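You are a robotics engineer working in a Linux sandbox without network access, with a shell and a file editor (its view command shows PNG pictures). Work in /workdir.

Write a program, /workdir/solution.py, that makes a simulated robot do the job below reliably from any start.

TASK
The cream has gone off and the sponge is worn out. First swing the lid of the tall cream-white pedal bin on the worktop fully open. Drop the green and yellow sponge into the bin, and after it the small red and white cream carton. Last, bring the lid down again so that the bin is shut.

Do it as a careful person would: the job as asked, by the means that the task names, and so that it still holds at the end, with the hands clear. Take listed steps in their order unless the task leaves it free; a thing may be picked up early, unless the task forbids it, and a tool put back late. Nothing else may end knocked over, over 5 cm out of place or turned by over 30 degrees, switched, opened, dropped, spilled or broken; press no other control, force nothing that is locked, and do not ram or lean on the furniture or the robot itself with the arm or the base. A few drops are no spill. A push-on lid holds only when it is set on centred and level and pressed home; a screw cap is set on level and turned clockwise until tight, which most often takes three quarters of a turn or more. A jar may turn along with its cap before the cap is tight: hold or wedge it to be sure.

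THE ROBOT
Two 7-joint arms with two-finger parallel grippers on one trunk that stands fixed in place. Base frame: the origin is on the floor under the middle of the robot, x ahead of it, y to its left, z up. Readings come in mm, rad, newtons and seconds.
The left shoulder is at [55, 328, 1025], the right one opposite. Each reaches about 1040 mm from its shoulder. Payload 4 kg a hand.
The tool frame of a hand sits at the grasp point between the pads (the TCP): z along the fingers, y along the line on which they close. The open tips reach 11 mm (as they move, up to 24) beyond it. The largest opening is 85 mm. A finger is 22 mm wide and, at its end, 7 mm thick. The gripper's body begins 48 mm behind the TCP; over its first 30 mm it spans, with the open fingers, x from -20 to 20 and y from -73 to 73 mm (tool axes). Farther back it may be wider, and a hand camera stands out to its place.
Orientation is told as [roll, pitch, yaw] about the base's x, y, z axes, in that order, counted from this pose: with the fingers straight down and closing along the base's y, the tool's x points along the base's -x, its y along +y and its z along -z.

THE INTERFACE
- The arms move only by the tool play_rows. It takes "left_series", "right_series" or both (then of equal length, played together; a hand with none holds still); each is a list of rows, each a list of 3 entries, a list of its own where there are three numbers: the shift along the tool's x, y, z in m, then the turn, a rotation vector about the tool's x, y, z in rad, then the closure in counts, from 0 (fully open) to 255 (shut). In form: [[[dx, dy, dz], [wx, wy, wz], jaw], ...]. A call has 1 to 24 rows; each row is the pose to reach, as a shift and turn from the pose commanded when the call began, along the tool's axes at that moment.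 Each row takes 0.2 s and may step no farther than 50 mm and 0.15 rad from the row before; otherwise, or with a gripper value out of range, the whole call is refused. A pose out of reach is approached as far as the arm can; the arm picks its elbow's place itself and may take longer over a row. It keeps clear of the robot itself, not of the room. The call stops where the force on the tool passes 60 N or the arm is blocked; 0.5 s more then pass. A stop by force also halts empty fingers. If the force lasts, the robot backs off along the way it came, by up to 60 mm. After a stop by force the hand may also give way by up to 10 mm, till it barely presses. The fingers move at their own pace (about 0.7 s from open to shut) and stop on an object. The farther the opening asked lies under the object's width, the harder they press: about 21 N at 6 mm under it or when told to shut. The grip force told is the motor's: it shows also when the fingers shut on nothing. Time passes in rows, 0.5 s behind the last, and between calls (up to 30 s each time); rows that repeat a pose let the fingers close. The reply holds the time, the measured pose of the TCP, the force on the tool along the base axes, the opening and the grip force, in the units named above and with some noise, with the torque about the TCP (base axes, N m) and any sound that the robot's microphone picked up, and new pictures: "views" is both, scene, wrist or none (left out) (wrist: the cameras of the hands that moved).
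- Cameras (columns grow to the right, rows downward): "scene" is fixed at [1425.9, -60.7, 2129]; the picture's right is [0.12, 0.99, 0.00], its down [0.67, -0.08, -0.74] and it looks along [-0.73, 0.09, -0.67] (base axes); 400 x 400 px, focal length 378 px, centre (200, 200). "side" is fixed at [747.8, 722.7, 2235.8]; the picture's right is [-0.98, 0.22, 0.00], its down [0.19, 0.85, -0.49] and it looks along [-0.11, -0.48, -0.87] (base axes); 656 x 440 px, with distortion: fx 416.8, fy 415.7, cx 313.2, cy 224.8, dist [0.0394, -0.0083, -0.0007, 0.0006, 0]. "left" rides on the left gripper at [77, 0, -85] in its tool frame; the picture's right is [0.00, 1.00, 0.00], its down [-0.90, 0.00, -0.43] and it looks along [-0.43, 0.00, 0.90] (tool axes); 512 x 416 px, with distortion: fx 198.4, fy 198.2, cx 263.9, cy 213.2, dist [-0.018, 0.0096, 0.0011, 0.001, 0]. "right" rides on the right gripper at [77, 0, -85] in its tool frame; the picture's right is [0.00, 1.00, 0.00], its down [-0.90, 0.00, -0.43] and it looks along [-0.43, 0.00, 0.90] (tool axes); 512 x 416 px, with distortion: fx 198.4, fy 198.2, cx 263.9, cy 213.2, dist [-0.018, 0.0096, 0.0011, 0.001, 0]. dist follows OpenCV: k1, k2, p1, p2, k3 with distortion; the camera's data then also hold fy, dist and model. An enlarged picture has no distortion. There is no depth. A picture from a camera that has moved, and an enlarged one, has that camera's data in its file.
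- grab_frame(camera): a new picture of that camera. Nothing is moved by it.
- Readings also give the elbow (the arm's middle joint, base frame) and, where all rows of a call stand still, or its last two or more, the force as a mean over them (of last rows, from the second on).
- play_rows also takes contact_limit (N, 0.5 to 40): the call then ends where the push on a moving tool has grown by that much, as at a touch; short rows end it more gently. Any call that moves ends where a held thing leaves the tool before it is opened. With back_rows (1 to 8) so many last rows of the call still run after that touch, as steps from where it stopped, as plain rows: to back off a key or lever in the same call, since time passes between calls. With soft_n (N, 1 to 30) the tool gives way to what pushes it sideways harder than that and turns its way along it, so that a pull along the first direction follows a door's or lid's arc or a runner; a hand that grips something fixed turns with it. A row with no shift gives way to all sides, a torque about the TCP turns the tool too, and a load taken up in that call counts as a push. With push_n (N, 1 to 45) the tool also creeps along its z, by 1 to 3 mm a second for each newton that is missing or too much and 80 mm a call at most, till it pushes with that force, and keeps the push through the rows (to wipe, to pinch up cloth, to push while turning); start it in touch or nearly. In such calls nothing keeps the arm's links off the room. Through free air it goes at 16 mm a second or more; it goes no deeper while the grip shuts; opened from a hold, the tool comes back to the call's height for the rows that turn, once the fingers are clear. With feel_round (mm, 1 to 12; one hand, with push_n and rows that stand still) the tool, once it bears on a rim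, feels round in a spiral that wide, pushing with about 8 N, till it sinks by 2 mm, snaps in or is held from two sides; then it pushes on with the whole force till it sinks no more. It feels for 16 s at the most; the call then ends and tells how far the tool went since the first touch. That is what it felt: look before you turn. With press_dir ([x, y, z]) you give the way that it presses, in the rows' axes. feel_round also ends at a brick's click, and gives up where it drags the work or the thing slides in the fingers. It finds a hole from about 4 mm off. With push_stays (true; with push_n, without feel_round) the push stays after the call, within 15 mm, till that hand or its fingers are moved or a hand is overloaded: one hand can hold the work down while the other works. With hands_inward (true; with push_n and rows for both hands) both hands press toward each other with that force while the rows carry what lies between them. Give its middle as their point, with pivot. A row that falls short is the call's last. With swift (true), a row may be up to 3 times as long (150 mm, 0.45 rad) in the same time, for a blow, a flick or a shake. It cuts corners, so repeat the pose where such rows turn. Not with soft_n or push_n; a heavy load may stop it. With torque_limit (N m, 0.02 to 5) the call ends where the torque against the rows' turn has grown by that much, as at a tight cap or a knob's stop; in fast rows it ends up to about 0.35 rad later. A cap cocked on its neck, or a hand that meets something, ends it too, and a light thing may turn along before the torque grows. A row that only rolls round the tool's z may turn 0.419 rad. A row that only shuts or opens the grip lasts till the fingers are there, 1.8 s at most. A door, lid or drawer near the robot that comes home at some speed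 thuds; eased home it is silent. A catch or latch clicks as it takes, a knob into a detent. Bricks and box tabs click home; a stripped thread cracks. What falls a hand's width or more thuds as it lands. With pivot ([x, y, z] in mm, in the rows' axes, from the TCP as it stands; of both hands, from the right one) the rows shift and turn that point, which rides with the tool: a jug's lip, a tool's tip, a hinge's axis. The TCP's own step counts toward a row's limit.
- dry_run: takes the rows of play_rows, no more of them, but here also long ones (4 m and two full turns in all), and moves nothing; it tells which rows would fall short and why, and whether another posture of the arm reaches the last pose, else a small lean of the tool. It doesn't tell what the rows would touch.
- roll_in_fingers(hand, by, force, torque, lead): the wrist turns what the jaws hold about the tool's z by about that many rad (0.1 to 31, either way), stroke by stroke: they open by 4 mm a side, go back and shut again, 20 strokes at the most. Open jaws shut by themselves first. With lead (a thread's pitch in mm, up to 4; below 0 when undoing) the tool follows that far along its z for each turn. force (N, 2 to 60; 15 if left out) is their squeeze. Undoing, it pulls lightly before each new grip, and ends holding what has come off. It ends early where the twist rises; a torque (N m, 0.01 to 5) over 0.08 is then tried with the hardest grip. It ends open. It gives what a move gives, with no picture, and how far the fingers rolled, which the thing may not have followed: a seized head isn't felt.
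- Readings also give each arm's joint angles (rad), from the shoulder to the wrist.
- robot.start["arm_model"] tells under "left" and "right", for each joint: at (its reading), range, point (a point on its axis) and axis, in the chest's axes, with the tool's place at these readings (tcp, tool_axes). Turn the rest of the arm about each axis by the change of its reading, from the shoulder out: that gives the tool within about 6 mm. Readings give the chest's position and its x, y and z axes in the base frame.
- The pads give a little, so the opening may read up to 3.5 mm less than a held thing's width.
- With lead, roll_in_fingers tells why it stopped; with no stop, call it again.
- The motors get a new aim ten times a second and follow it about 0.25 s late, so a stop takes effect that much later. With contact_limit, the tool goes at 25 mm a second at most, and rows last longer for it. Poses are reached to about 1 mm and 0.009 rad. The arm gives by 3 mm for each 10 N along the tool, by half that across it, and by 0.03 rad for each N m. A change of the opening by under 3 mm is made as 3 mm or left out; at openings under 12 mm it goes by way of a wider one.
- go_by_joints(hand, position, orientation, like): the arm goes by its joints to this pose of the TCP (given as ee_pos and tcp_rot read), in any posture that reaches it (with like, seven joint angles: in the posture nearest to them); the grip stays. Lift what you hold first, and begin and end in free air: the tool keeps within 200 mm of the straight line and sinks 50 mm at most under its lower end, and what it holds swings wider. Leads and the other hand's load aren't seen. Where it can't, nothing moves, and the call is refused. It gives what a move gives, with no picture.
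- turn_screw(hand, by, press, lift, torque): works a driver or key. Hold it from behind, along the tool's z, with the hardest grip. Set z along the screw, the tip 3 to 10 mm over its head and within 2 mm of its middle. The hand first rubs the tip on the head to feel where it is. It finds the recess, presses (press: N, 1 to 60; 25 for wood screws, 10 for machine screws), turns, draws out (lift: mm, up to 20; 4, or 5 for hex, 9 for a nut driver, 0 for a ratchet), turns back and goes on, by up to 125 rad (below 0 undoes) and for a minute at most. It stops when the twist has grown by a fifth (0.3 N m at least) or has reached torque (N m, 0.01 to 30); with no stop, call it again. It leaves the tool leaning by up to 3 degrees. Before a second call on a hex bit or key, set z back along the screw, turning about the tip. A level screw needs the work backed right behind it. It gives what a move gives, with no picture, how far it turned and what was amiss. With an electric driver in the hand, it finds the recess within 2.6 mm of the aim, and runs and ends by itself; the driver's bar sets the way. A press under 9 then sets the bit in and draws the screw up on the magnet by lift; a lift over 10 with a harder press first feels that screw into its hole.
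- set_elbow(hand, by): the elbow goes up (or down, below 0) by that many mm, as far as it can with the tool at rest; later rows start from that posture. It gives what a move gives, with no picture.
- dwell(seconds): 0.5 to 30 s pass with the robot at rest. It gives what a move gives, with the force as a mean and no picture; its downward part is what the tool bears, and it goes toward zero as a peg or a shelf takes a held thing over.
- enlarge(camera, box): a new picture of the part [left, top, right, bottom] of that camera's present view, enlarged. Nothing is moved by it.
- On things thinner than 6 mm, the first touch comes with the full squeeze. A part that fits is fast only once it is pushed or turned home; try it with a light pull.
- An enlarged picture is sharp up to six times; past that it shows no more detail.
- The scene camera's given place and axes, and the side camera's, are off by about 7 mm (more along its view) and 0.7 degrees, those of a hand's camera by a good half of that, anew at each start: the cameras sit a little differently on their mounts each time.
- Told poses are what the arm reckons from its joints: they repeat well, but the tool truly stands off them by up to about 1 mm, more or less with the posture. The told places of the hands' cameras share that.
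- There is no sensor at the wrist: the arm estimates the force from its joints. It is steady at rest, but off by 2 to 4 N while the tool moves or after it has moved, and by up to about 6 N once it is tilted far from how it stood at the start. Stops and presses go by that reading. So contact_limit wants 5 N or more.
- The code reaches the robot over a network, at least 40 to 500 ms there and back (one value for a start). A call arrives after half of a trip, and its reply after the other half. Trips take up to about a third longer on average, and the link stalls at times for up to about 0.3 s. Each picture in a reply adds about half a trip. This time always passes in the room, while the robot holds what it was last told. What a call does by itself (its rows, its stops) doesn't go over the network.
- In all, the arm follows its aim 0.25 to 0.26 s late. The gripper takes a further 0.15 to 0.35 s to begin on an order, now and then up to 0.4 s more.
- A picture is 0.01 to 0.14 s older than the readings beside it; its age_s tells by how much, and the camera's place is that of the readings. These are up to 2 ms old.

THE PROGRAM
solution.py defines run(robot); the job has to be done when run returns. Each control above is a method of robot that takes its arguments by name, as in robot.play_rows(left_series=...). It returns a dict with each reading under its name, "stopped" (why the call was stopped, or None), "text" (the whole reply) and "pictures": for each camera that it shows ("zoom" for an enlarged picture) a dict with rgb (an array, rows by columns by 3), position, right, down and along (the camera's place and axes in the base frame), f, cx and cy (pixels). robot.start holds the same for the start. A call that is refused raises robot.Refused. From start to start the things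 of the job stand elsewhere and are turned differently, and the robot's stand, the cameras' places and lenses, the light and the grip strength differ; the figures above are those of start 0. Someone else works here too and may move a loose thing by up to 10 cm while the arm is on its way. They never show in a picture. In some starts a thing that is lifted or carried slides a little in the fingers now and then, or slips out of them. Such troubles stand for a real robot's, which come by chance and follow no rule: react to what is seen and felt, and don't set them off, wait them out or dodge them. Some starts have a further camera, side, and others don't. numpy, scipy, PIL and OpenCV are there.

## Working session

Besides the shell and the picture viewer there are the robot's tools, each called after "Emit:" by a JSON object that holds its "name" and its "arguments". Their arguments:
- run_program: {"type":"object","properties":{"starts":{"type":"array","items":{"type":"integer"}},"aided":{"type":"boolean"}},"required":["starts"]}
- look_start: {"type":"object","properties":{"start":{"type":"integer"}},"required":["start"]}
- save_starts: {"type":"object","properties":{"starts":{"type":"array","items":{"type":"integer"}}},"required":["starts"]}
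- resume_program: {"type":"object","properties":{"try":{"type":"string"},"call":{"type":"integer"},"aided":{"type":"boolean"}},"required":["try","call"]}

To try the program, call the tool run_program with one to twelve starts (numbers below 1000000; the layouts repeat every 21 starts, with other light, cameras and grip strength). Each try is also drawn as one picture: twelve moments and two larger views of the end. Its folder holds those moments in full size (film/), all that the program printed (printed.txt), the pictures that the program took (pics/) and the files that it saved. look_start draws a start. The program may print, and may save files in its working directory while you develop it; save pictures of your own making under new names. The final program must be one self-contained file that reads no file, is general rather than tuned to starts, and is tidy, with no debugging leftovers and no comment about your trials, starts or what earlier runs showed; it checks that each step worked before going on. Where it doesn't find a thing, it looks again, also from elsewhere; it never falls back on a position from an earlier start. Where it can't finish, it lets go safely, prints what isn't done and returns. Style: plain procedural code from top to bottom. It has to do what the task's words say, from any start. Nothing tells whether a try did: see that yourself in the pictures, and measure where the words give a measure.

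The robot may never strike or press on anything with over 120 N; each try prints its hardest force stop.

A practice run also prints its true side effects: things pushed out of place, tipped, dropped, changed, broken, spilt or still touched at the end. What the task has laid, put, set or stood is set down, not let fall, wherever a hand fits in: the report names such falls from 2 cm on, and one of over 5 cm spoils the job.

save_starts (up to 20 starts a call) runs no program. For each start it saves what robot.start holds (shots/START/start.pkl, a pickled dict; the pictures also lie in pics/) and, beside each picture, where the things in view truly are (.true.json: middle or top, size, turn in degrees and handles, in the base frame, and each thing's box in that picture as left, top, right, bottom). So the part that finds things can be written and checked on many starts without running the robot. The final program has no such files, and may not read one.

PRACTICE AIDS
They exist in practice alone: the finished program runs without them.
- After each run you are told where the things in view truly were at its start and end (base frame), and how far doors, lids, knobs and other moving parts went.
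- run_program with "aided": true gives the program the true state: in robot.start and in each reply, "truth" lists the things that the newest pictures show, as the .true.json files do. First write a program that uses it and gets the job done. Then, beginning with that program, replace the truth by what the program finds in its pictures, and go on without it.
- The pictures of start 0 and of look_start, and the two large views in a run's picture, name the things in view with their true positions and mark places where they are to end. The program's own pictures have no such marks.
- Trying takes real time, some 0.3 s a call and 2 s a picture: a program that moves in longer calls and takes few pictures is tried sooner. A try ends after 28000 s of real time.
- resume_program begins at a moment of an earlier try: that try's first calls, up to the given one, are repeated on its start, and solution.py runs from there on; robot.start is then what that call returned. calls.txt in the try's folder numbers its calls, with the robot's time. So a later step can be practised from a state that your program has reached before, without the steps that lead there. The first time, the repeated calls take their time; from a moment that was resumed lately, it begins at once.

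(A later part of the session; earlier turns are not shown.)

```bash
cd /workdir; cat > mont.py <<'E'
import sys,cv2,numpy as np
def mont(files,out,cols,scale=1.0,labels=None):
    ims=[cv2.imread(f) if isinstance(f,str) else f for f in files]
    ims=[cv2.resize(i,None,fx=scale,fy=scale,interpolation=cv2.INTER_AREA if scale<1 else cv2.INTER_CUBIC) for i in ims]
    h=max(i.shape[0] for i in ims);w=max(i.shape[1] for i in ims)
    rows=(len(ims)+cols-1)//cols
    M=np.zeros((rows*h,cols*w,3),np.uint8)
    for k,i in enumerate(ims):
        y,x=k//cols*h,k%cols*w
        M[y:y+i.shape[0],x:x+i.shape[1]]=i
        if labels: cv2.putText(M,str(labels[k]),(x+3,y+16),0,0.55,(0,0,255),2)
    cv2.imwrite(out,M)
if __name__=='__main__':
    out,cols,scale=sys.argv[1],int(sys.argv[2]),float(sys.argv[3])
    fs=sys.argv[4:]
    mont(fs,out,cols,scale,[f[-24:] for f in fs])
E
python3 -c "
from mont import *
mont([f'shots/{s}/pics/000_scene.png' for s in range(12)],'/tmp/a.png',4,1,list(range(12)))
mont([f'shots/{s}/pics/000_scene.png' for s in range(12,24)],'/tmp/b.png',4,1,list(range(12,24)))
mont([f'shots/{s}/pics/000_side.png' for s in range(1,10)],'/tmp/c.png',3,0.9,list(range(1,10)))
"; python3 - <<'E'
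import json,glob
for s in (1,8):
  T={}
  for f in glob.glob(f'/workdir/shots/{s}/pics/*.true.json'):
    for t in json.load(open(f))['things']: T[t['name']]=t
  for t in T.values(): print(t)
E
```

```text
{'name': 'pedal bin lid', 'centre': [709.0, -145.0, 1263.0], 'handles': [[573.0, -136.0, 1251.0]], 'moves': 'turns', 'axis': [0.07, 1.0, 0.0], 'pivot': [835.0, -154.0, 1249.0], 'now': -0.0, 'shut_open': [0.0, 94.0]}
{'name': 'sponge', 'centre': [439.0, 258.0, 916.0], 'corners': [[493.0, 255.0, 903.0], [421.0, 309.0, 903.0], [385.0, 261.0, 917.0], [457.0, 207.0, 929.0]], 'top_z': 932.0, 'box': [187, 179, 250, 245]}
{'name': 'pedal bin', 'centre': [710.0, -145.0, 1072.0], 'size': [250.0, 250.0, 345.0], 'yaw': -94.0, 'tilt': 0, 'foot_top_z': [900.0, 1245.0], 'box': [-7, 273, 112, 397]}
{'name': 'single cream carton', 'centre': [414.0, -497.0, 966.0], 'size': [57.0, 57.0, 133.0], 'yaw': -7.0, 'tilt': 0, 'foot_top_z': [900.0, 1033.0]}
{'name': 'lid', 'centre': [414.0, -497.0, 1031.0], 'size': [27.0, 27.0, 11.0], 'yaw': -7.0, 'tilt': 0, 'foot_top_z': [1025.0, 1036.0]}
{'name': 'pedal', 'centre': [560.0, -135.0, 939.0], 'handles': [[557.0, -134.0, 944.0]], 'moves': 'turns', 'axis': [-0.07, -1.0, 0.0], 'pivot': [805.0, -152.0, 936.0], 'now': -0.0, 'shut_open': [0.0, 6.0], 'box': [-2, 265, 45, 289]}
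{'name': 'top left drawer unit drawer', 'centre': [627.0, 330.0, 779.0], 'handles': [[396.0, 330.0, 795.0]], 'moves': 'slides', 'axis': [-1.0, 0.0, 0.0], 'now': 0.0, 'shut_open': [0.0, 475.0], 'box': [143, 168, 383, 175]}
{'name': 'teaspoon', 'centre': [675.0, 120.0, 907.0], 'size': [140.0, 29.0, 14.0], 'yaw': -96.0, 'tilt': 0, 'foot_top_z': [900.0, 914.0], 'handles': [[677.0, 139.0, 907.0]], 'box': [184, 304, 201, 307]}
{'name': 'medium steel bowl', 'centre': [771.0, -432.0, 952.0], 'size': [238.0, 238.0, 103.0], 'yaw': -90.0, 'tilt': 0, 'foot_top_z': [900.0, 1004.0]}
{'name': 'pedal bin lid', 'centre': [495.0, 561.0, 1263.0], 'handles': [[402.0, 462.0, 1251.0]], 'moves': 'turns', 'axis': [-0.73, 0.68, 0.0], 'pivot': [581.0, 653.0, 1249.0], 'now': -0.0, 'shut_open': [0.0, 94.0]}
{'name': 'sponge', 'centre': [130.0, 554.0, 916.0], 'corners': [[176.0, 582.0, 903.0], [87.0, 586.0, 903.0], [84.0, 527.0, 903.0], [173.0, 522.0, 917.0]], 'top_z': 932.0, 'box': [164, 101, 223, 177]}
{'name': 'pedal bin', 'centre': [496.0, 562.0, 1072.0], 'size': [250.0, 250.0, 345.0], 'yaw': -43.0, 'tilt': 0, 'foot_top_z': [900.0, 1245.0], 'box': [98, 267, 282, 430]}
{'name': 'single cream carton', 'centre': [704.0, 101.0, 966.0], 'size': [57.0, 57.0, 133.0], 'yaw': 79.0, 'tilt': 0, 'foot_top_z': [900.0, 1033.0]}
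{'name': 'teaspoon', 'centre': [286.0, 739.0, 907.0], 'size': [140.0, 29.0, 14.0], 'yaw': -51.0, 'tilt': 0, 'foot_top_z': [900.0, 914.0], 'handles': [[274.0, 754.0, 907.0]], 'box': [281, 208, 346, 255]}
{'name': 'wooden spoon', 'centre': [297.0, 820.0, 908.0], 'size': [299.0, 48.0, 16.0], 'yaw': -41.0, 'tilt': 0, 'foot_top_z': [900.0, 916.0], 'handles': [[252.0, 860.0, 906.0]], 'box': [296, 177, 435, 287]}
{'name': 'pedal', 'centre': [393.0, 453.0, 939.0], 'handles': [[391.0, 451.0, 944.0]], 'moves': 'turns', 'axis': [0.73, -0.68, 0.0], 'pivot': [561.0, 631.0, 936.0], 'now': -0.0, 'shut_open': [0.0, 6.0]}
{'name': 'right ring key', 'centre': [402.0, 890.0, 903.0], 'handles': [[402.0, 890.0, 904.0]], 'moves': 'slides', 'axis': [0.0, 0.0, -1.0], 'now': -0.0, 'shut_open': [0.0, 2.0]}
{'name': 'middle ring key', 'centre': [374.0, 919.0, 903.0], 'handles': [[374.0, 919.0, 904.0]], 'moves': 'slides', 'axis': [0.0, 0.0, -1.0], 'now': -0.0, 'shut_open': [0.0, 2.0], 'box': [389, 265, 403, 275]}
{'name': 'hob minus key', 'centre': [445.0, 848.0, 903.0], 'handles': [[445.0, 848.0, 904.0]], 'moves': 'slides', 'axis': [0.0, 0.0, -1.0], 'now': -0.0, 'shut_open': [0.0, 2.0], 'box': [348, 292, 353, 300]}
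{'name': 'front left ring key', 'centre': [346.0, 947.0, 903.0], 'handles': [[346.0, 947.0, 904.0]], 'moves': 'slides', 'axis': [0.0, 0.0, -1.0], 'now': -0.0, 'shut_open': [0.0, 2.0], 'box': [408, 253, 422, 264]}
{'name': 'hob plus key', 'centre': [473.0, 820.0, 903.0], 'handles': [[473.0, 820.0, 904.0]], 'moves': 'slides', 'axis': [0.0, 0.0, -1.0], 'now': -0.0, 'shut_open': [0.0, 2.0], 'box': [333, 300, 345, 308]}
{'name': 'back left ring key', 'centre': [317.0, 975.0, 903.0], 'handles': [[317.0, 975.0, 904.0]], 'moves': 'slides', 'axis': [0.0, 0.0, -1.0], 'now': -0.0, 'shut_open': [0.0, 2.0], 'box': [428, 241, 443, 252]}
{'name': 'hob power key', 'centre': [275.0, 1018.0, 903.0], 'handles': [[275.0, 1018.0, 904.0]], 'moves': 'slides', 'axis': [0.0, 0.0, -1.0], 'now': -0.0, 'shut_open': [0.0, 2.0], 'box': [460, 221, 476, 234]}
```

View /tmp/a.png

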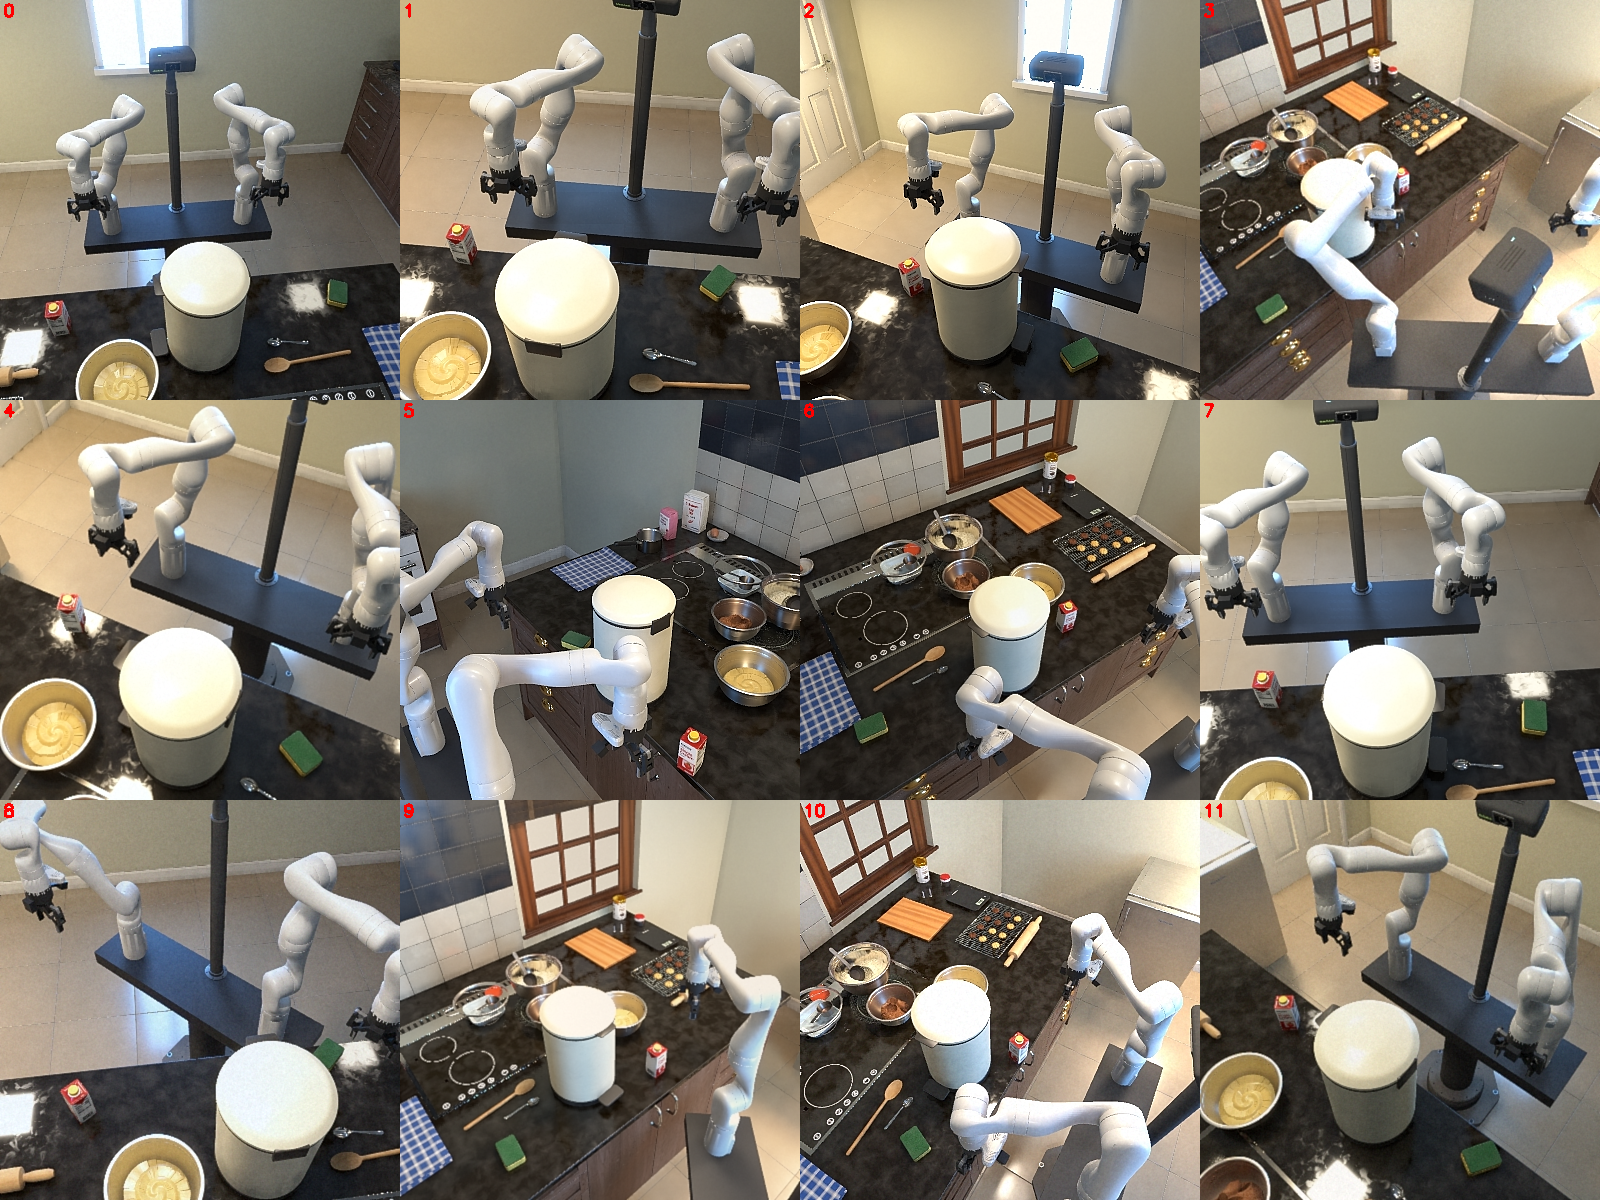

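View /tmp/b.png

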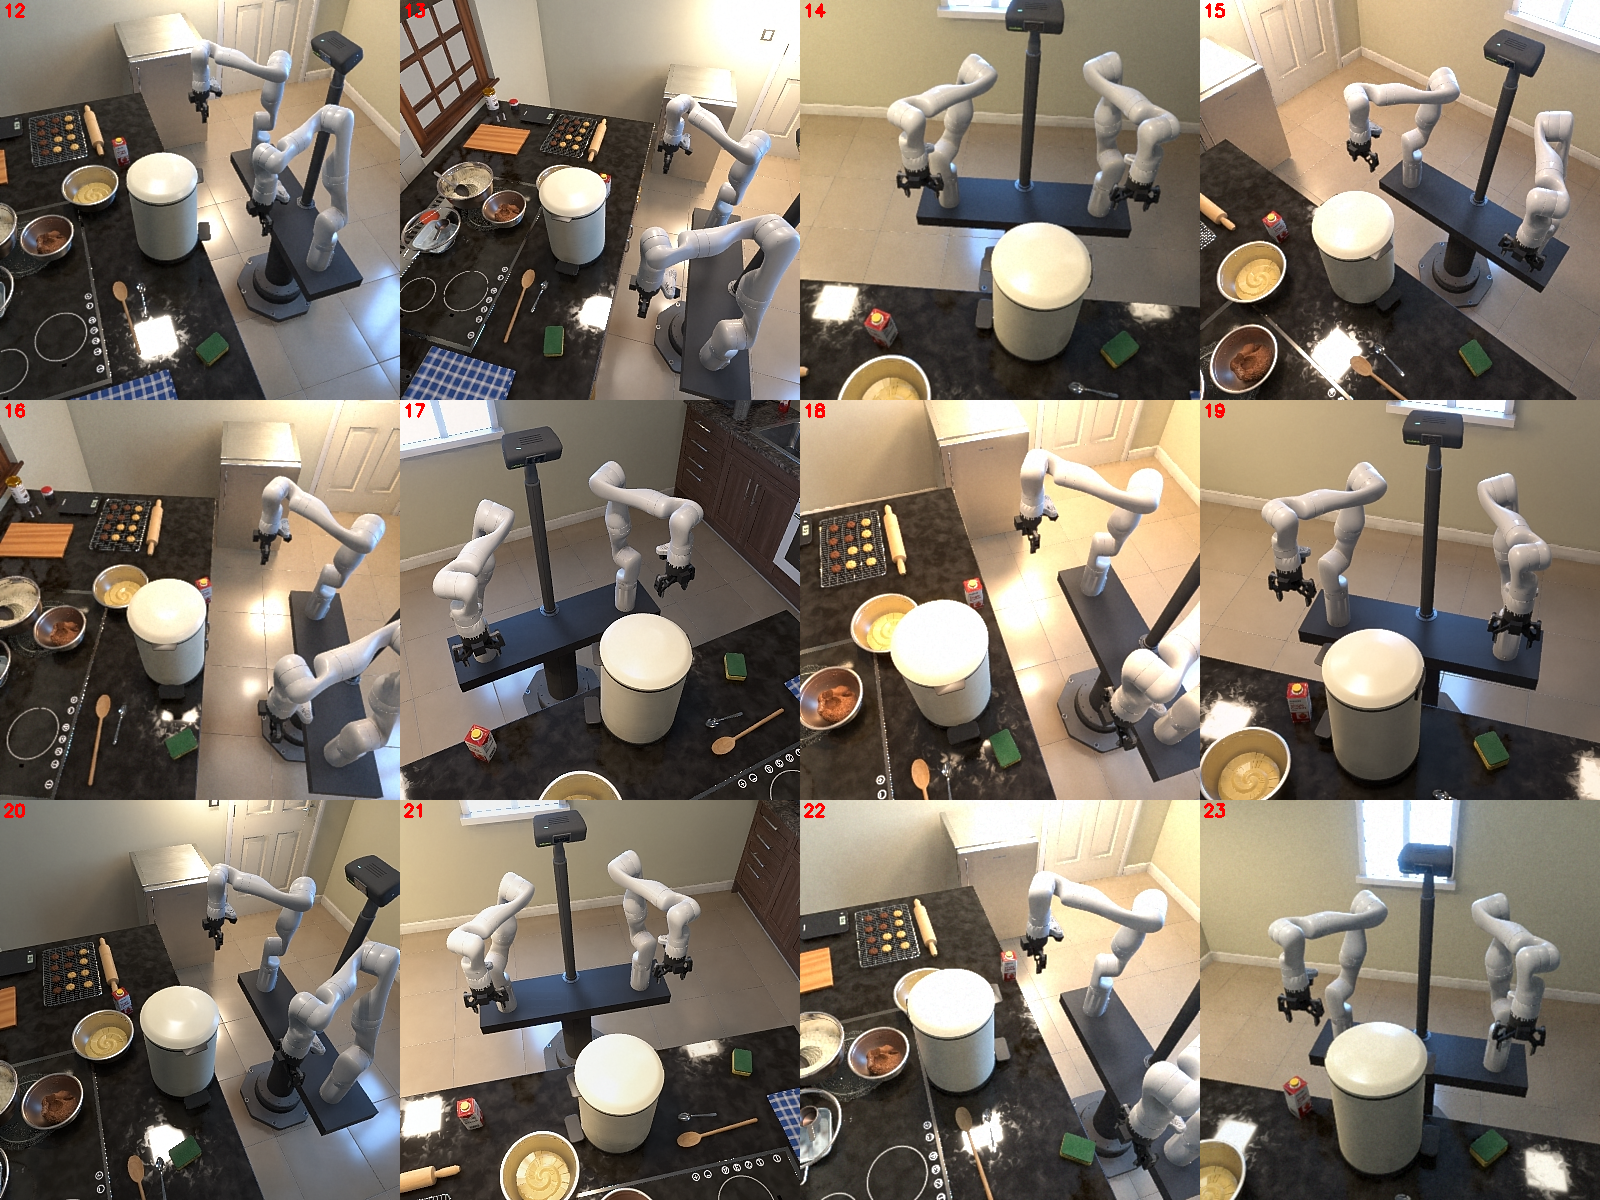

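View /tmp/c.png

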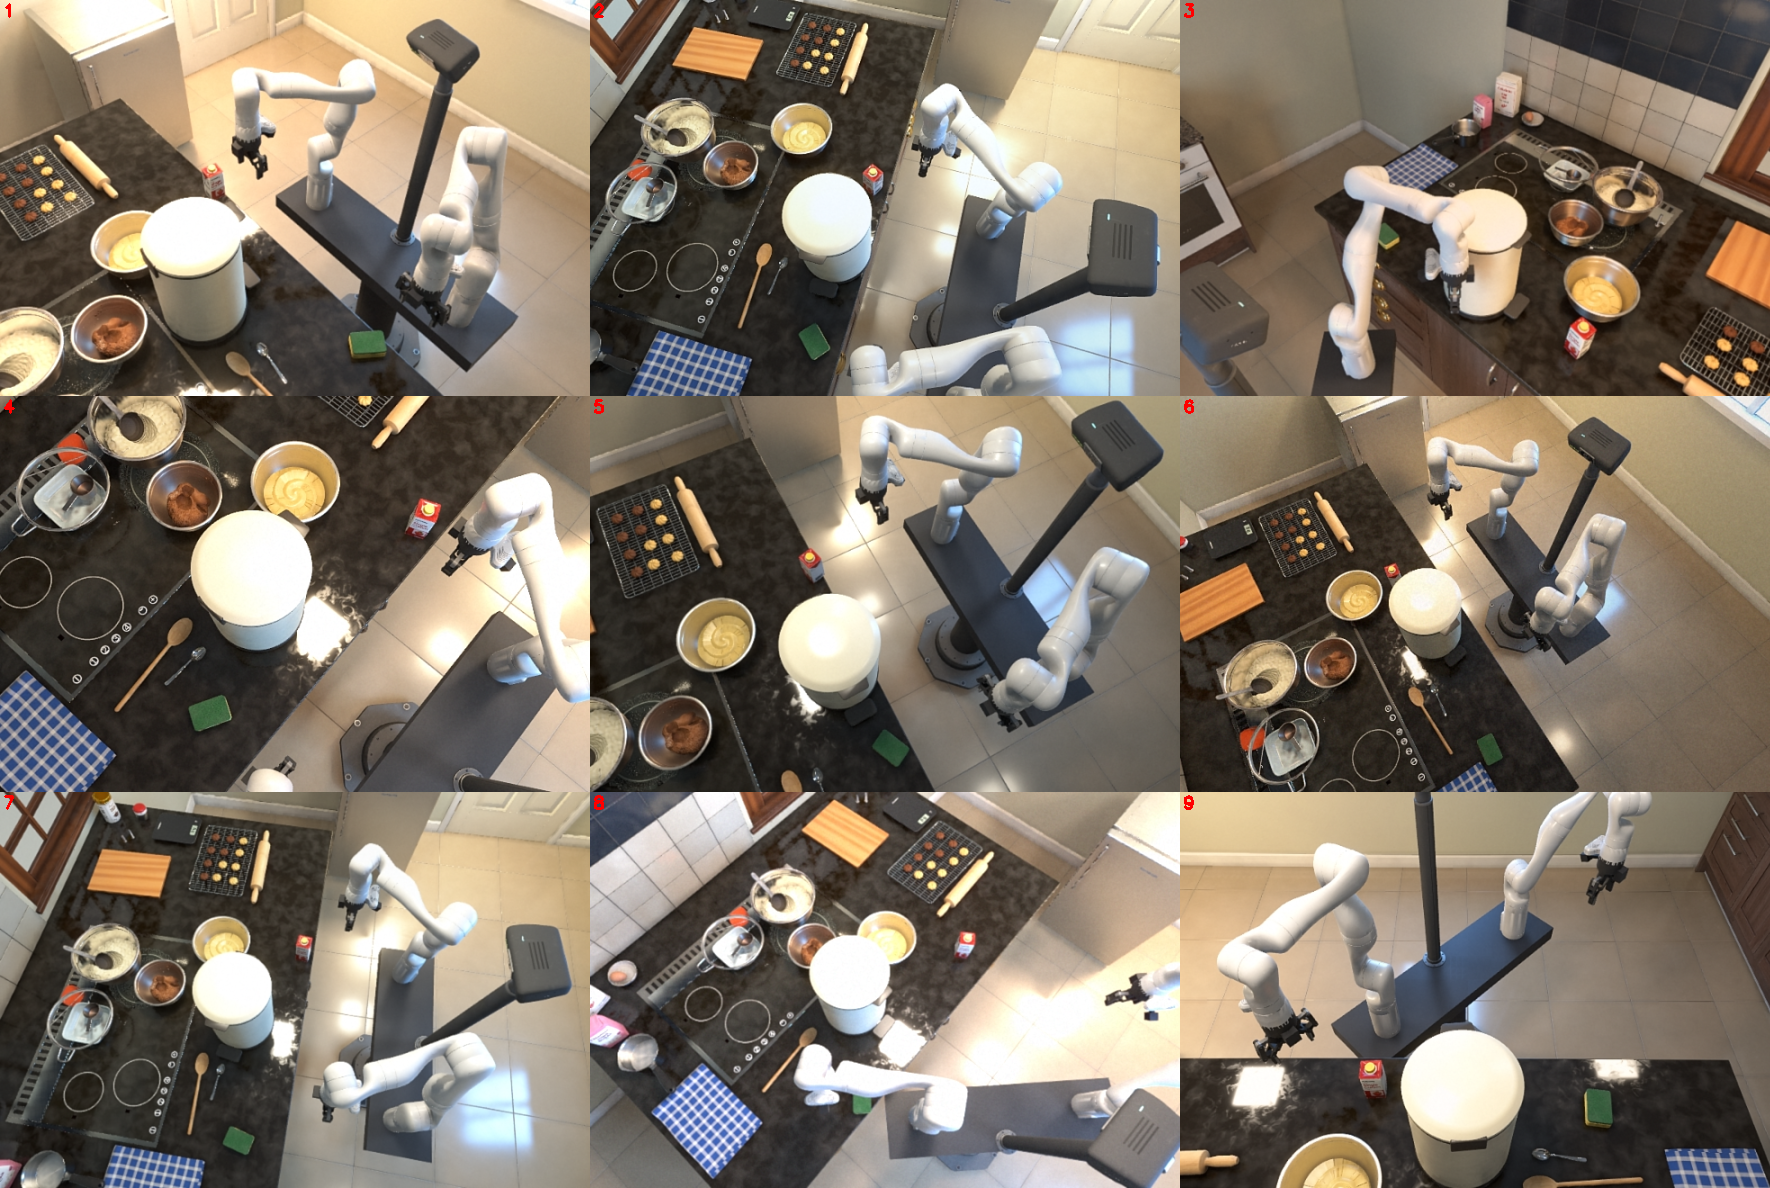

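```bash
cd /workdir; cat > solution.py <<'E'
def run(robot):
    import numpy as np
    print(robot.start.keys())
    T={t['name']:t for t in robot.start['truth']} if isinstance(robot.start['truth'],list) else robot.start['truth']
    print(T)
    def proj(c,p):
        d=np.array(p)-c['position']
        z=d@c['along']
        return c['cx']+c['f']*(d@c['right'])/z, c['cy']+c['f']*(d@c['down'])/z, c['f']/z
    for cam in ('scene','side'):
        c=robot.start['pictures'][cam]
        print({k:v for k,v in c.items() if k!='rgb'})
        for nm,r in (('pedal bin lid',200),('single cream carton',110)):
            u,v,s=proj(c,T[nm]['centre'])
            r*=s
            try:
                z=robot.enlarge(camera=cam,box=[int(u-r),int(v-r),int(u+r),int(v+r)])
                print(z['text']); print({k:(v if k!='rgb' else v.shape) for k,v in z['pictures']['zoom'].items()})
            except robot.Refused as e: print(e)
E
```

```text
(no output)
```

Emit:
{"name": "run_program", "arguments": {"starts": [18,1], "aided": true}}

```text
start 18: the program ran to its end; ended at 1 s after 4 calls; force stops 0; side effects: none; picture: runs/003_start18/film.png
truly, at the start (base frame, mm): pedal bin lid middle [750.0, 41.0, 1263.0], turned to -0.0 degrees (shut 0.0, open 94.0); sponge middle [641.0, 265.0, 916.0]; pedal bin middle [750.0, 40.0, 1072.0], turned -180.0 degrees; single cream carton middle [598.0, -285.0, 966.0], turned -177.0 degrees; lid middle [598.0, -285.0, 1031.0], turned -177.0 degrees; pedal middle [750.0, 190.0, 939.0], turned to -0.0 degrees (shut 0.0, open 6.0)
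truly, at the end (base frame, mm): pedal bin lid middle [750.0, 41.0, 1263.0], turned to -0.0 degrees (shut 0.0, open 94.0); sponge middle [641.0, 265.0, 916.0]; pedal bin middle [750.0, 40.0, 1072.0], turned -180.0 degrees; single cream carton middle [598.0, -285.0, 966.0], turned -177.0 degrees; lid middle [598.0, -285.0, 1031.0], turned -177.0 degrees; pedal middle [750.0, 190.0, 939.0], turned to -0.0 degrees (shut 0.0, open 6.0)
truly, parts that move: pedal bin lid turns from 0 (shut) to 94 (open) degrees: -0 at the start, -0 to -0 on the way, -0 at the end; pedal turns from 0 (shut) to 6 (open) degrees: -0 at the start, -0 to -0 on the way, -0 at the end
.0], [619.0, 216.0, 917.0]], 'top_z': 932.0}, 'pedal bin': {'name': 'pedal bin', 'centre': [750.0, 40.0, 1072.0], 'size': [250.0, 250.0, 345.0], 'yaw': -180.0, 'tilt': 0, 'foot_top_z': [900.0, 1245.0]}, 'single cream carton': {'name': 'single cream carton', 'centre': [598.0, -285.0, 966.0], 'size': [57.0, 57.0, 133.0], 'yaw': -177.0, 'tilt': 0, 'foot_top_z': [900.0, 1033.0]}, 'lid': {'name': 'lid', 'centre': [598.0, -285.0, 1031.0], 'size': [27.0, 27.0, 11.0], 'yaw': -177.0, 'tilt': 0, 'foot_top_z': [1025.0, 1036.0]}, 'pedal': {'name': 'pedal', 'centre': [750.0, 190.0, 939.0], 'handles': [[750.0, 193.0, 944.0]], 'moves': 'turns', 'axis': [-1.0, 0.0, 0.0], 'pivot': [750.0, -55.0, 936.0], 'now': -0.0, 'shut_open': [0.0, 6.0]}}
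{'position': array([ 732.2,  540.2, 2118.9]), 'right': array([-0.9625,  0.2712,  0.    ]), 'down': array([ 0.2222,  0.7887, -0.5731]), 'along': array([-0.1554, -0.5517, -0.8195]), 'f': 379.2, 'cx': 200.0, 'cy': 200.0, 'age_s': 0.043}
2.56 times; it has an f, cx and cy of its own
{'position': array([ 732.2,  540.2, 2118.9]), 'right': array([-0.9625,  0.2712,  0.    ]), 'down': array([ 0.2222,  0.7887, -0.5731]), 'along': array([-0.1554, -0.5517, -0.8195]), 'f': 972.3, 'cx': 353.8, 'cy': 100.0, 'age_s': 0.053, 'rgb': (400, 400, 3)}
6.78 times; it has an f, cx and cy of its own
{'position': array([ 732.2,  540.2, 2118.9]), 'right': array([-0.9625,  0.2712,  0.    ]), 'down': array([ 0.2222,  0.7887, -0.5731]), 'along': array([-0.1554, -0.5517, -0.8195]), 'f': 2570.9, 'cx': 372.9, 'cy': 237.3, 'age_s': 0.027, 'rgb': (400, 400, 3)}
{'position': array([ 699.8, -235.7, 2261.4]), 'right': array([0.8847, 0.4662, 0.    ]), 'down': array([ 0.4508, -0.8554, -0.2552]), 'along': array([-0.119 ,  0.2258, -0.9669]), 'f': 602.4, 'cx': 313.2, 'cy': 224.8, 'fy': 600.9, 'dist': array([ 0.0394, -0.0083, -0.0007,  0.0006,  0.    ]), 'model': 'radial', 'age_s': 0.047}
1.88 times; it has an f, cx and cy of its own
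{'position': array([ 699.8, -235.7, 2261.4]), 'right': array([0.8847, 0.4662, 0.    ]), 'down': array([ 0.4508, -0.8554, -0.2552]), 'along': array([-0.119 ,  0.2258, -0.9669]), 'f': 1131.5, 'cx': 137.8, 'cy': 178.2, 'age_s': 0.047, 'rgb': (444, 656, 3)}
4.24 times; it has an f, cx and cy of its own
{'position': array([ 699.8, -235.7, 2261.4]), 'right': array([0.8847, 0.4662, 0.    ]), 'down': array([ 0.4508, -0.8554, -0.2552]), 'along': array([-0.119 ,  0.2258, -0.9669]), 'f': 2556.7, 'cx': 559.6, 'cy': -442.8, 'age_s': 0.031, 'rgb': (444, 656, 3)}

start 1: the program ran to its end; ended at 2 s after 4 calls; force stops 0; side effects: none; picture: runs/003_start1/film.png
truly, at the start (base frame, mm): pedal bin lid middle [709.0, -145.0, 1263.0], turned to -0.0 degrees (shut 0.0, open 94.0); sponge middle [439.0, 258.0, 916.0]; pedal bin middle [710.0, -145.0, 1072.0], turned -94.0 degrees; single cream carton middle [414.0, -497.0, 966.0], turned -7.0 degrees; lid middle [414.0, -497.0, 1031.0], turned -7.0 degrees; pedal middle [560.0, -135.0, 939.0], turned to -0.0 degrees (shut 0.0, open 6.0); top left drawer unit drawer middle [627.0, 330.0, 779.0], slid to 0.0 (shut 0.0, open 475.0); teaspoon middle [675.0, 120.0, 907.0], turned -96.0 degrees; medium steel bowl middle [771.0, -432.0, 952.0], turned -90.0 degrees
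truly, at the end (base frame, mm): pedal bin lid middle [709.0, -145.0, 1263.0], turned to -0.0 degrees (shut 0.0, open 94.0); sponge middle [439.0, 258.0, 916.0]; pedal bin middle [710.0, -145.0, 1072.0], turned -94.0 degrees; single cream carton middle [414.0, -497.0, 966.0], turned -7.0 degrees; lid middle [414.0, -497.0, 1031.0], turned -7.0 degrees; pedal middle [560.0, -135.0, 939.0], turned to -0.0 degrees (shut 0.0, open 6.0); top left drawer unit drawer middle [627.0, 330.0, 779.0], slid to 0.0 (shut 0.0, open 475.0); teaspoon middle [675.0, 120.0, 907.0], turned -96.0 degrees; medium steel bowl middle [771.0, -432.0, 952.0], turned -90.0 degrees
truly, parts that move: pedal bin lid turns from 0 (shut) to 94 (open) degrees: -0 at the start, -0 to -0 on the way, -0 at the end; pedal turns from 0 (shut) to 6 (open) degrees: -0 at the start, -0 to -0 on the way, -0 at the end; top left drawer unit drawer slides from 0 (shut) to 475 (open) mm: 0 at the start, 0 to 0 on the way, 0 at the end
[[557.0, -134.0, 944.0]], 'moves': 'turns', 'axis': [-0.07, -1.0, 0.0], 'pivot': [805.0, -152.0, 936.0], 'now': -0.0, 'shut_open': [0.0, 6.0]}, 'top left drawer unit drawer': {'name': 'top left drawer unit drawer', 'centre': [627.0, 330.0, 779.0], 'handles': [[396.0, 330.0, 795.0]], 'moves': 'slides', 'axis': [-1.0, 0.0, 0.0], 'now': 0.0, 'shut_open': [0.0, 475.0]}, 'teaspoon': {'name': 'teaspoon', 'centre': [675.0, 120.0, 907.0], 'size': [140.0, 29.0, 14.0], 'yaw': -96.0, 'tilt': 0, 'foot_top_z': [900.0, 914.0], 'handles': [[677.0, 139.0, 907.0]]}, 'medium steel bowl': {'name': 'medium steel bowl', 'centre': [771.0, -432.0, 952.0], 'size': [238.0, 238.0, 103.0], 'yaw': -90.0, 'tilt': 0, 'foot_top_z': [900.0, 1004.0]}}
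{'position': array([1208.8,  -14.2, 2086.1]), 'right': array([-0.0931,  0.9957,  0.    ]), 'down': array([ 0.732 ,  0.0684, -0.6779]), 'along': array([-0.675 , -0.0631, -0.7352]), 'f': 470.7, 'cx': 200.0, 'cy': 200.0, 'age_s': 0.079}
2.02 times; it has an f, cx and cy of its own
{'position': array([1208.8,  -14.2, 2086.1]), 'right': array([-0.0931,  0.9957,  0.    ]), 'down': array([ 0.732 ,  0.0684, -0.6779]), 'along': array([-0.675 , -0.0631, -0.7352]), 'f': 951.0, 'cx': 284.8, 'cy': 18.2, 'age_s': 0.099, 'rgb': (400, 400, 3)}
5.33 times; it has an f, cx and cy of its own
{'position': array([1208.8,  -14.2, 2086.1]), 'right': array([-0.0931,  0.9957,  0.    ]), 'down': array([ 0.732 ,  0.0684, -0.6779]), 'along': array([-0.675 , -0.0631, -0.7352]), 'f': 2510.5, 'cx': 936.0, 'cy': -58.7, 'age_s': 0.065, 'rgb': (400, 400, 3)}
{'position': array([1094.2,  646.9, 2340.3]), 'right': array([-0.7562,  0.6544,  0.    ]), 'down': array([ 0.4931,  0.5698, -0.6574]), 'along': array([-0.4302, -0.4971, -0.7535]), 'f': 610.9, 'cx': 313.2, 'cy': 224.8, 'fy': 609.3, 'dist': array([ 0.0394, -0.0083, -0.0007,  0.0006,  0.    ]), 'model': 'radial', 'age_s': 0.12}
2.49 times; it has an f, cx and cy of its own
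{'position': array([1094.2,  646.9, 2340.3]), 'right': array([-0.7562,  0.6544,  0.    ]), 'down': array([ 0.4931,  0.5698, -0.6574]), 'along': array([-0.4302, -0.4971, -0.7535]), 'f': 1520.5, 'cx': 580.3, 'cy': 149.0, 'age_s': 0.119, 'rgb': (444, 656, 3)}
6.24 times; it has an f, cx and cy of its own
{'position': array([1094.2,  646.9, 2340.3]), 'right': array([-0.7562,  0.6544,  0.    ]), 'down': array([ 0.4931,  0.5698, -0.6574]), 'along': array([-0.4302, -0.4971, -0.7535]), 'f': 3811.2, 'cx': 799.9, 'cy': 392.5, 'age_s': 0.076, 'rgb': (444, 656, 3)}
```

```bash
cd /workdir; ls runs/003_start18 runs/003_start18/*/; cat runs/003_start18/calls.txt; head -c 600 runs/003_start18/printed.txt; python3 mont.py /tmp/a.png 4 0.75 runs/003_start18/pics/*zoom*.png runs/003_start1/pics/*zoom*.png
```

```text
runs/003_start18:
calls.txt
film
film.png
pics
printed.txt
solution.py

runs/003_start18/film/:
00_0s.png
01_0s.png
02_0s.png
03_0s.png
04_0s.png
05_0s.png
06_1s.png
07_1s.png
08_1s.png
09_1s.png
10_1s.png
11_1s.png

runs/003_start18/pics/:
000_left.json
000_left.png
000_right.json
000_right.png
000_scene.json
000_scene.png
000_side.json
000_side.png
001_zoom.json
001_zoom.png
002_zoom.json
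002_zoom.png
003_zoom.json
003_zoom.png
004_zoom.json
004_zoom.png
1 0.1 s enlarge
2 0.2 s enlarge
3 0.4 s enlarge
4 0.6 s enlarge
dict_keys(['stopped', 'text', 't', 'left_ee_pos', 'left_tcp_rot', 'left_contact_force', 'left_ft_torque', 'left_gripper_width', 'left_gripper_force', 'left_joint angles', 'left_elbow', 'right_ee_pos', 'right_tcp_rot', 'right_contact_force', 'right_ft_torque', 'right_gripper_width', 'right_gripper_force', 'right_joint angles', 'right_elbow', 'chest position', 'chest axes', 'truth', 'pictures', 'arm_model'])
{'pedal bin lid': {'name': 'pedal bin lid', 'centre': [750.0, 41.0, 1263.0], 'handles': [[750.0, 177.0, 1251.0]], 'moves': 'turns', 'axis': [1.0, 0.0, 0.0], 'pivot': [750.0, -85.0, 1249.0], 
```

View /tmp/a.png

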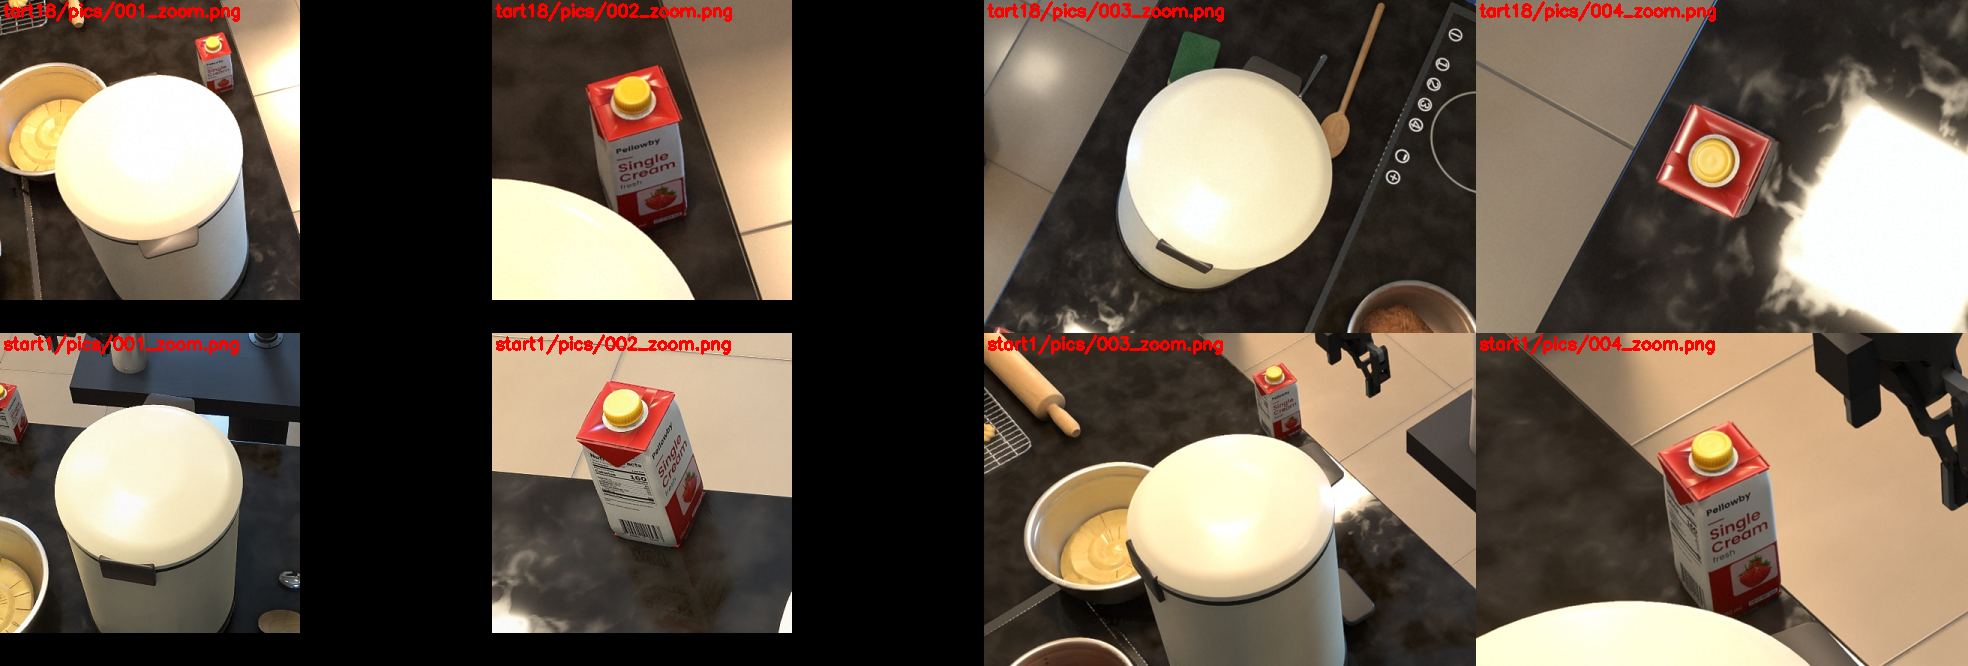

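```bash
mkdir -p /workdir/dev; cd /workdir/dev; cat > base.py <<'E'
import json
import numpy as np
import cv2
from scipy.spatial.transform import Rotation as Rot
np.set_printoptions(precision=3, suppress=True, linewidth=170)
UP=np.array([0,0,1.])
R0=np.diag([-1.,1,-1])
S={}
def unit(v):
    v=np.asarray(v,float); return v/np.linalg.norm(v)
def frame(z,x):
    z=unit(z); x=unit(np.asarray(x,float)-z*(z@np.asarray(x,float))); return np.column_stack([x,np.cross(z,x),z])
def rv(v): return Rot.from_rotvec(v).as_matrix()
def note(r):
    for k,v in r.items():
        if k not in('pictures','truth'): S[k]=v
    if r.get('truth'):
        for t in r['truth']: S.setdefault('T',{})[t['name']]=t
    return r
def pose(h): return np.array(S[h+'_ee_pos'],float), Rot.from_euler('xyz',S[h+'_tcp_rot']).as_matrix()@R0
def rpy(R): return Rot.from_matrix(R@R0).as_euler('xyz').tolist()
JAW={'left':0,'right':0}
LOG=[]
def show(h,tag=''):
    p,R=pose(h)
    print(tag,'t',S['t'],'p',p,'z',R[:,2],'x',R[:,0],'q',S[h+'_joint angles'],'F',S[h+'_contact_force'],'w',S[h+'_gripper_width'],S[h+'_gripper_force'],S['stopped'])
def dense(p,R,way,step=40,turn=0.12):
    out=[]
    for p1,R1 in way:
        w=Rot.from_matrix(R.T@R1).as_rotvec()
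        n=max(1,int(np.ceil(max(np.linalg.norm(p1-p)/step,np.linalg.norm(w)/turn))))
        out+=[(p+(p1-p)*k/n,R@rv(w*k/n)) for k in range(1,n+1)]
        p,R=np.asarray(p1,float),R1
    return out
def move(robot,h,way,jaw=None,step=40,turn=0.12,chunk=24,**kw):
    if jaw is not None: JAW[h]=jaw
    pts=dense(*pose(h),way,step,turn)
    for i in range(0,len(pts),chunk):
        p,R=pose(h)
        q0=S[h+'_joint angles']
        rows=[[(R.T@(a-p)/1000).tolist(),Rot.from_matrix(R.T@b).as_rotvec().tolist(),JAW[h]] for a,b in pts[i:i+chunk]]
        r=note(robot.play_rows(**{h+'_series':rows},**kw))
        LOG.append(dict(h=h,q0=q0,q1=S[h+'_joint angles'],pts=[(a.tolist(),b.tolist()) for a,b in pts[i:i+chunk]]))
        extra=[l for l in r['text'].split('\n') if not l.startswith(('left_','right_','chest','t:'))]
        if extra: print('   >>',extra)
        if r['stopped']: break
    return r
def grip(robot,h,jaw):
    JAW[h]=jaw
    return note(robot.play_rows(**{h+'_series':[[[0,0,0],[0,0,0],jaw]]}))
def proj(c,p):
    d=np.array(p)-c['position']; z=d@c['along']
    return c['cx']+c['f']*(d@c['right'])/z, c['cy']+c['f']*(d@c['down'])/z, c['f']/z
def zoom(robot,cam,p,r,c=None):
    if c is None: c=note(robot.grab_frame(camera=cam))['pictures'][cam]
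    u,v,s=proj(c,p); r*=s
    H,W=c['rgb'].shape[:2]
    box=[int(max(0,u-r)),int(max(0,v-r)),int(min(W,u+r)),int(min(H,v+r))]
    return note(robot.enlarge(camera=cam,box=box))['pictures']['zoom']
def binframe():
    l=S['T']['pedal bin lid']; b=S['T']['pedal bin']
    C=np.array(b['centre']); C[2]=0
    u=np.array(l['handles'][0])-l['pivot']; u[2]=0; u=unit(u)
    return C,u,np.cross(u,UP)
E
cat > e1.py <<'E'
def run(robot):
    note(robot.start)
    C,u,a=binframe(); h='right'
    tab=C+137*u+1251*UP
    p,R=pose(h)
    move(robot,h,[(p+[-40,0,150],R)]); show(h)
    R1=frame([0.5,0,-0.87],[0,-1,0]); 
    move(robot,h,[(np.array([400,-250,1330.]),frame([0.5,0,-0.87],[-1,0,0]))],chunk=6); show(h)
    move(robot,h,[(tab+[-30,0,100],frame([0.3,0,-0.95],[-1,0,0]))],chunk=6); show(h)
    zoom(robot,h,tab,70)
    zoom(robot,'side',tab,70,robot.start['pictures']['side'])
    move(robot,h,[(tab+[-150,0,80],frame([0.3,0,-0.95],[-1,0,0]))],chunk=6); show(h)
    move(robot,h,[(tab+[-120,0,50],frame([1,0,-0.6],[0,0,-1]))],chunk=6); show(h)
    zoom(robot,h,tab,70)
    move(robot,h,[(tab+[-110,-80,0],frame([1,1,0],[0,-1,0]))],chunk=6); show(h)
    zoom(robot,h,tab,70)
    print(robot.dry_run(right_series=[[[0,0,0.3],[0,0,0],0],[[0,0,0.9],[0,0,0],0]]))
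    move(robot,h,[(tab+[-110,-80,-40],frame([1,1,0.3],[0,0,-1]))],chunk=6); show(h)
    zoom(robot,h,tab,70)
    r=note(robot.go_by_joints(hand=h,position=[400,-335,1250],orientation=[0,0,0],like=robot.start['right_joint angles'])); show(h); print(r['text'])
    json.dump(LOG,open('log1.json','w'))
E
cat base.py e1.py > ../solution.py
```

```text
(no output)
```

Emit:
{"name": "run_program", "arguments": {"starts": [1], "aided": true}}

```text
start 1: the program ran to its end; ended at 35 s after 22 calls; force stops 0; side effects: none; picture: runs/004_start1/film.png
truly, at the start (base frame, mm): pedal bin lid middle [709.0, -145.0, 1263.0], turned to -0.0 degrees (shut 0.0, open 94.0); sponge middle [439.0, 258.0, 916.0]; pedal bin middle [710.0, -145.0, 1072.0], turned -94.0 degrees; single cream carton middle [414.0, -497.0, 966.0], turned -7.0 degrees; lid middle [414.0, -497.0, 1031.0], turned -7.0 degrees; pedal middle [560.0, -135.0, 939.0], turned to -0.0 degrees (shut 0.0, open 6.0); top left drawer unit drawer middle [627.0, 330.0, 779.0], slid to 0.0 (shut 0.0, open 475.0); teaspoon middle [675.0, 120.0, 907.0], turned -96.0 degrees; medium steel bowl middle [771.0, -432.0, 952.0], turned -90.0 degrees
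truly, at the end (base frame, mm): pedal bin lid middle [709.0, -145.0, 1263.0], turned to -0.0 degrees (shut 0.0, open 94.0); sponge middle [439.0, 258.0, 916.0]; pedal bin middle [710.0, -145.0, 1072.0], turned -94.0 degrees; single cream carton middle [414.0, -497.0, 966.0], turned -7.0 degrees; lid middle [414.0, -497.0, 1031.0], turned -7.0 degrees; pedal middle [560.0, -135.0, 939.0], turned to -0.0 degrees (shut 0.0, open 6.0); top left drawer unit drawer middle [627.0, 330.0, 779.0], slid to 0.0 (shut 0.0, open 475.0); teaspoon middle [675.0, 120.0, 907.0], turned -96.0 degrees
truly, parts that move: pedal bin lid turns from 0 (shut) to 94 (open) degrees: -0 at the start, -0 to -0 on the way, -0 at the end; pedal turns from 0 (shut) to 6 (open) degrees: -0 at the start, -0 to -0 on the way, -0 at the end; top left drawer unit drawer slides from 0 (shut) to 475 (open) mm: 0 at the start, 0 to 0 on the way, 0 at the end
0, 94.0]}, {'name': 'sponge', 'centre': [439.0, 258.0, 916.0], 'corners': [[493.0, 255.0, 903.0], [421.0, 309.0, 903.0], [385.0, 261.0, 917.0], [457.0, 207.0, 929.0]], 'top_z': 932.0}, {'name': 'pedal bin', 'centre': [710.0, -145.0, 1072.0], 'size': [250.0, 250.0, 345.0], 'yaw': -94.0, 'tilt': 0, 'foot_top_z': [900.0, 1245.0]}, {'name': 'single cream carton', 'centre': [414.0, -497.0, 966.0], 'size': [57.0, 57.0, 133.0], 'yaw': -7.0, 'tilt': 0, 'foot_top_z': [900.0, 1033.0]}, {'name': 'pedal', 'centre': [560.0, -135.0, 939.0], 'handles': [[557.0, -134.0, 944.0]], 'moves': 'turns', 'axis': [-0.07, -1.0, 0.0], 'pivot': [805.0, -152.0, 936.0], 'now': -0.0, 'shut_open': [0.0, 6.0]}, {'name': 'lid', 'centre': [414.0, -497.0, 1031.0], 'size': [27.0, 27.0, 11.0], 'yaw': -7.0, 'tilt': 0, 'foot_top_z': [1025.0, 1036.0]}, {'name': 'top left drawer unit drawer',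 'centre': [627.0, 330.0, 779.0], 'handles': [[396.0, 330.0, 795.0]], 'moves': 'slides', 'axis': [-1.0, 0.0, 0.0], 'now': 0.0, 'shut_open': [0.0, 475.0]}, {'name': 'teaspoon', 'centre': [675.0, 120.0, 907.0], 'size': [140.0, 29.0, 14.0], 'yaw': -96.0, 'tilt': 0, 'foot_top_z': [900.0, 914.0], 'handles': [[677.0, 139.0, 907.0]]}], 'pictures': {}}
   >> ["right joints allow a turn about the tool's z of: [4.712, -2.793]"]
   >> ["right joints allow a turn about the tool's z of: [4.189, -3.142]"]
   >> ["right joints allow a turn about the tool's z of: [4.014, -3.316]"]
 t 25.7 p [ 464.1 -216.2 1210.8] z [0.693 0.689 0.21 ] x [ 0.147  0.15  -0.978] q [-1.403, 0.522, -1.225, 2.496, -1.998, 1.148, -0.162] F [3.1, 1.8, 0.4] w 85.1 0.1 None
 t 34.8 p [ 399.9 -334.9 1250.5] z [-0.002  0.002 -1.   ] x [-1.    -0.004  0.002] q [-2.288, -0.365, -1.578, 1.047, -0.415, 2.058, -2.63] F [1.5, -0.5, 0.0] w 85.1 0.1 None
t: 34.8
left_ee_pos: [373.4, 334.8, 1129.3]
left_tcp_rot: [-0.001, 0.0, 0.0]
left_contact_force: [-0.9, 0.0, -0.9]
left_ft_torque: [0.05, -0.31, -0.09]
left_gripper_width: 85.1
left_gripper_force: 0.1
left_joint angles: [-1.861, -0.257, -1.456, 1.567, -0.257, 1.604, -2.74]
left_elbow: [82.1, 219.0, 1429.9]
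right_ee_pos: [399.9, -334.9, 1250.5]
right_tcp_rot: [0.002, 0.002, 0.004]
right_contact_force: [1.5, -0.5, 0.0]
right_ft_torque: [-0.11, 0.31, -0.08]
right_gripper_width: 85.1
right_gripper_force: 0.1
right_joint angles: [-2.288, -0.365, -1.578, 1.047, -0.415, 2.058, -2.63]
right_elbow: [152.8, -204.9, 1416.1]
chest position: [0.1, -0.1, 1024.8]
chest axes: [[1.0, 0.0, 0.0], [0.0, 1.0, 0.0], [0.0, 0.0, 1.0]]
```

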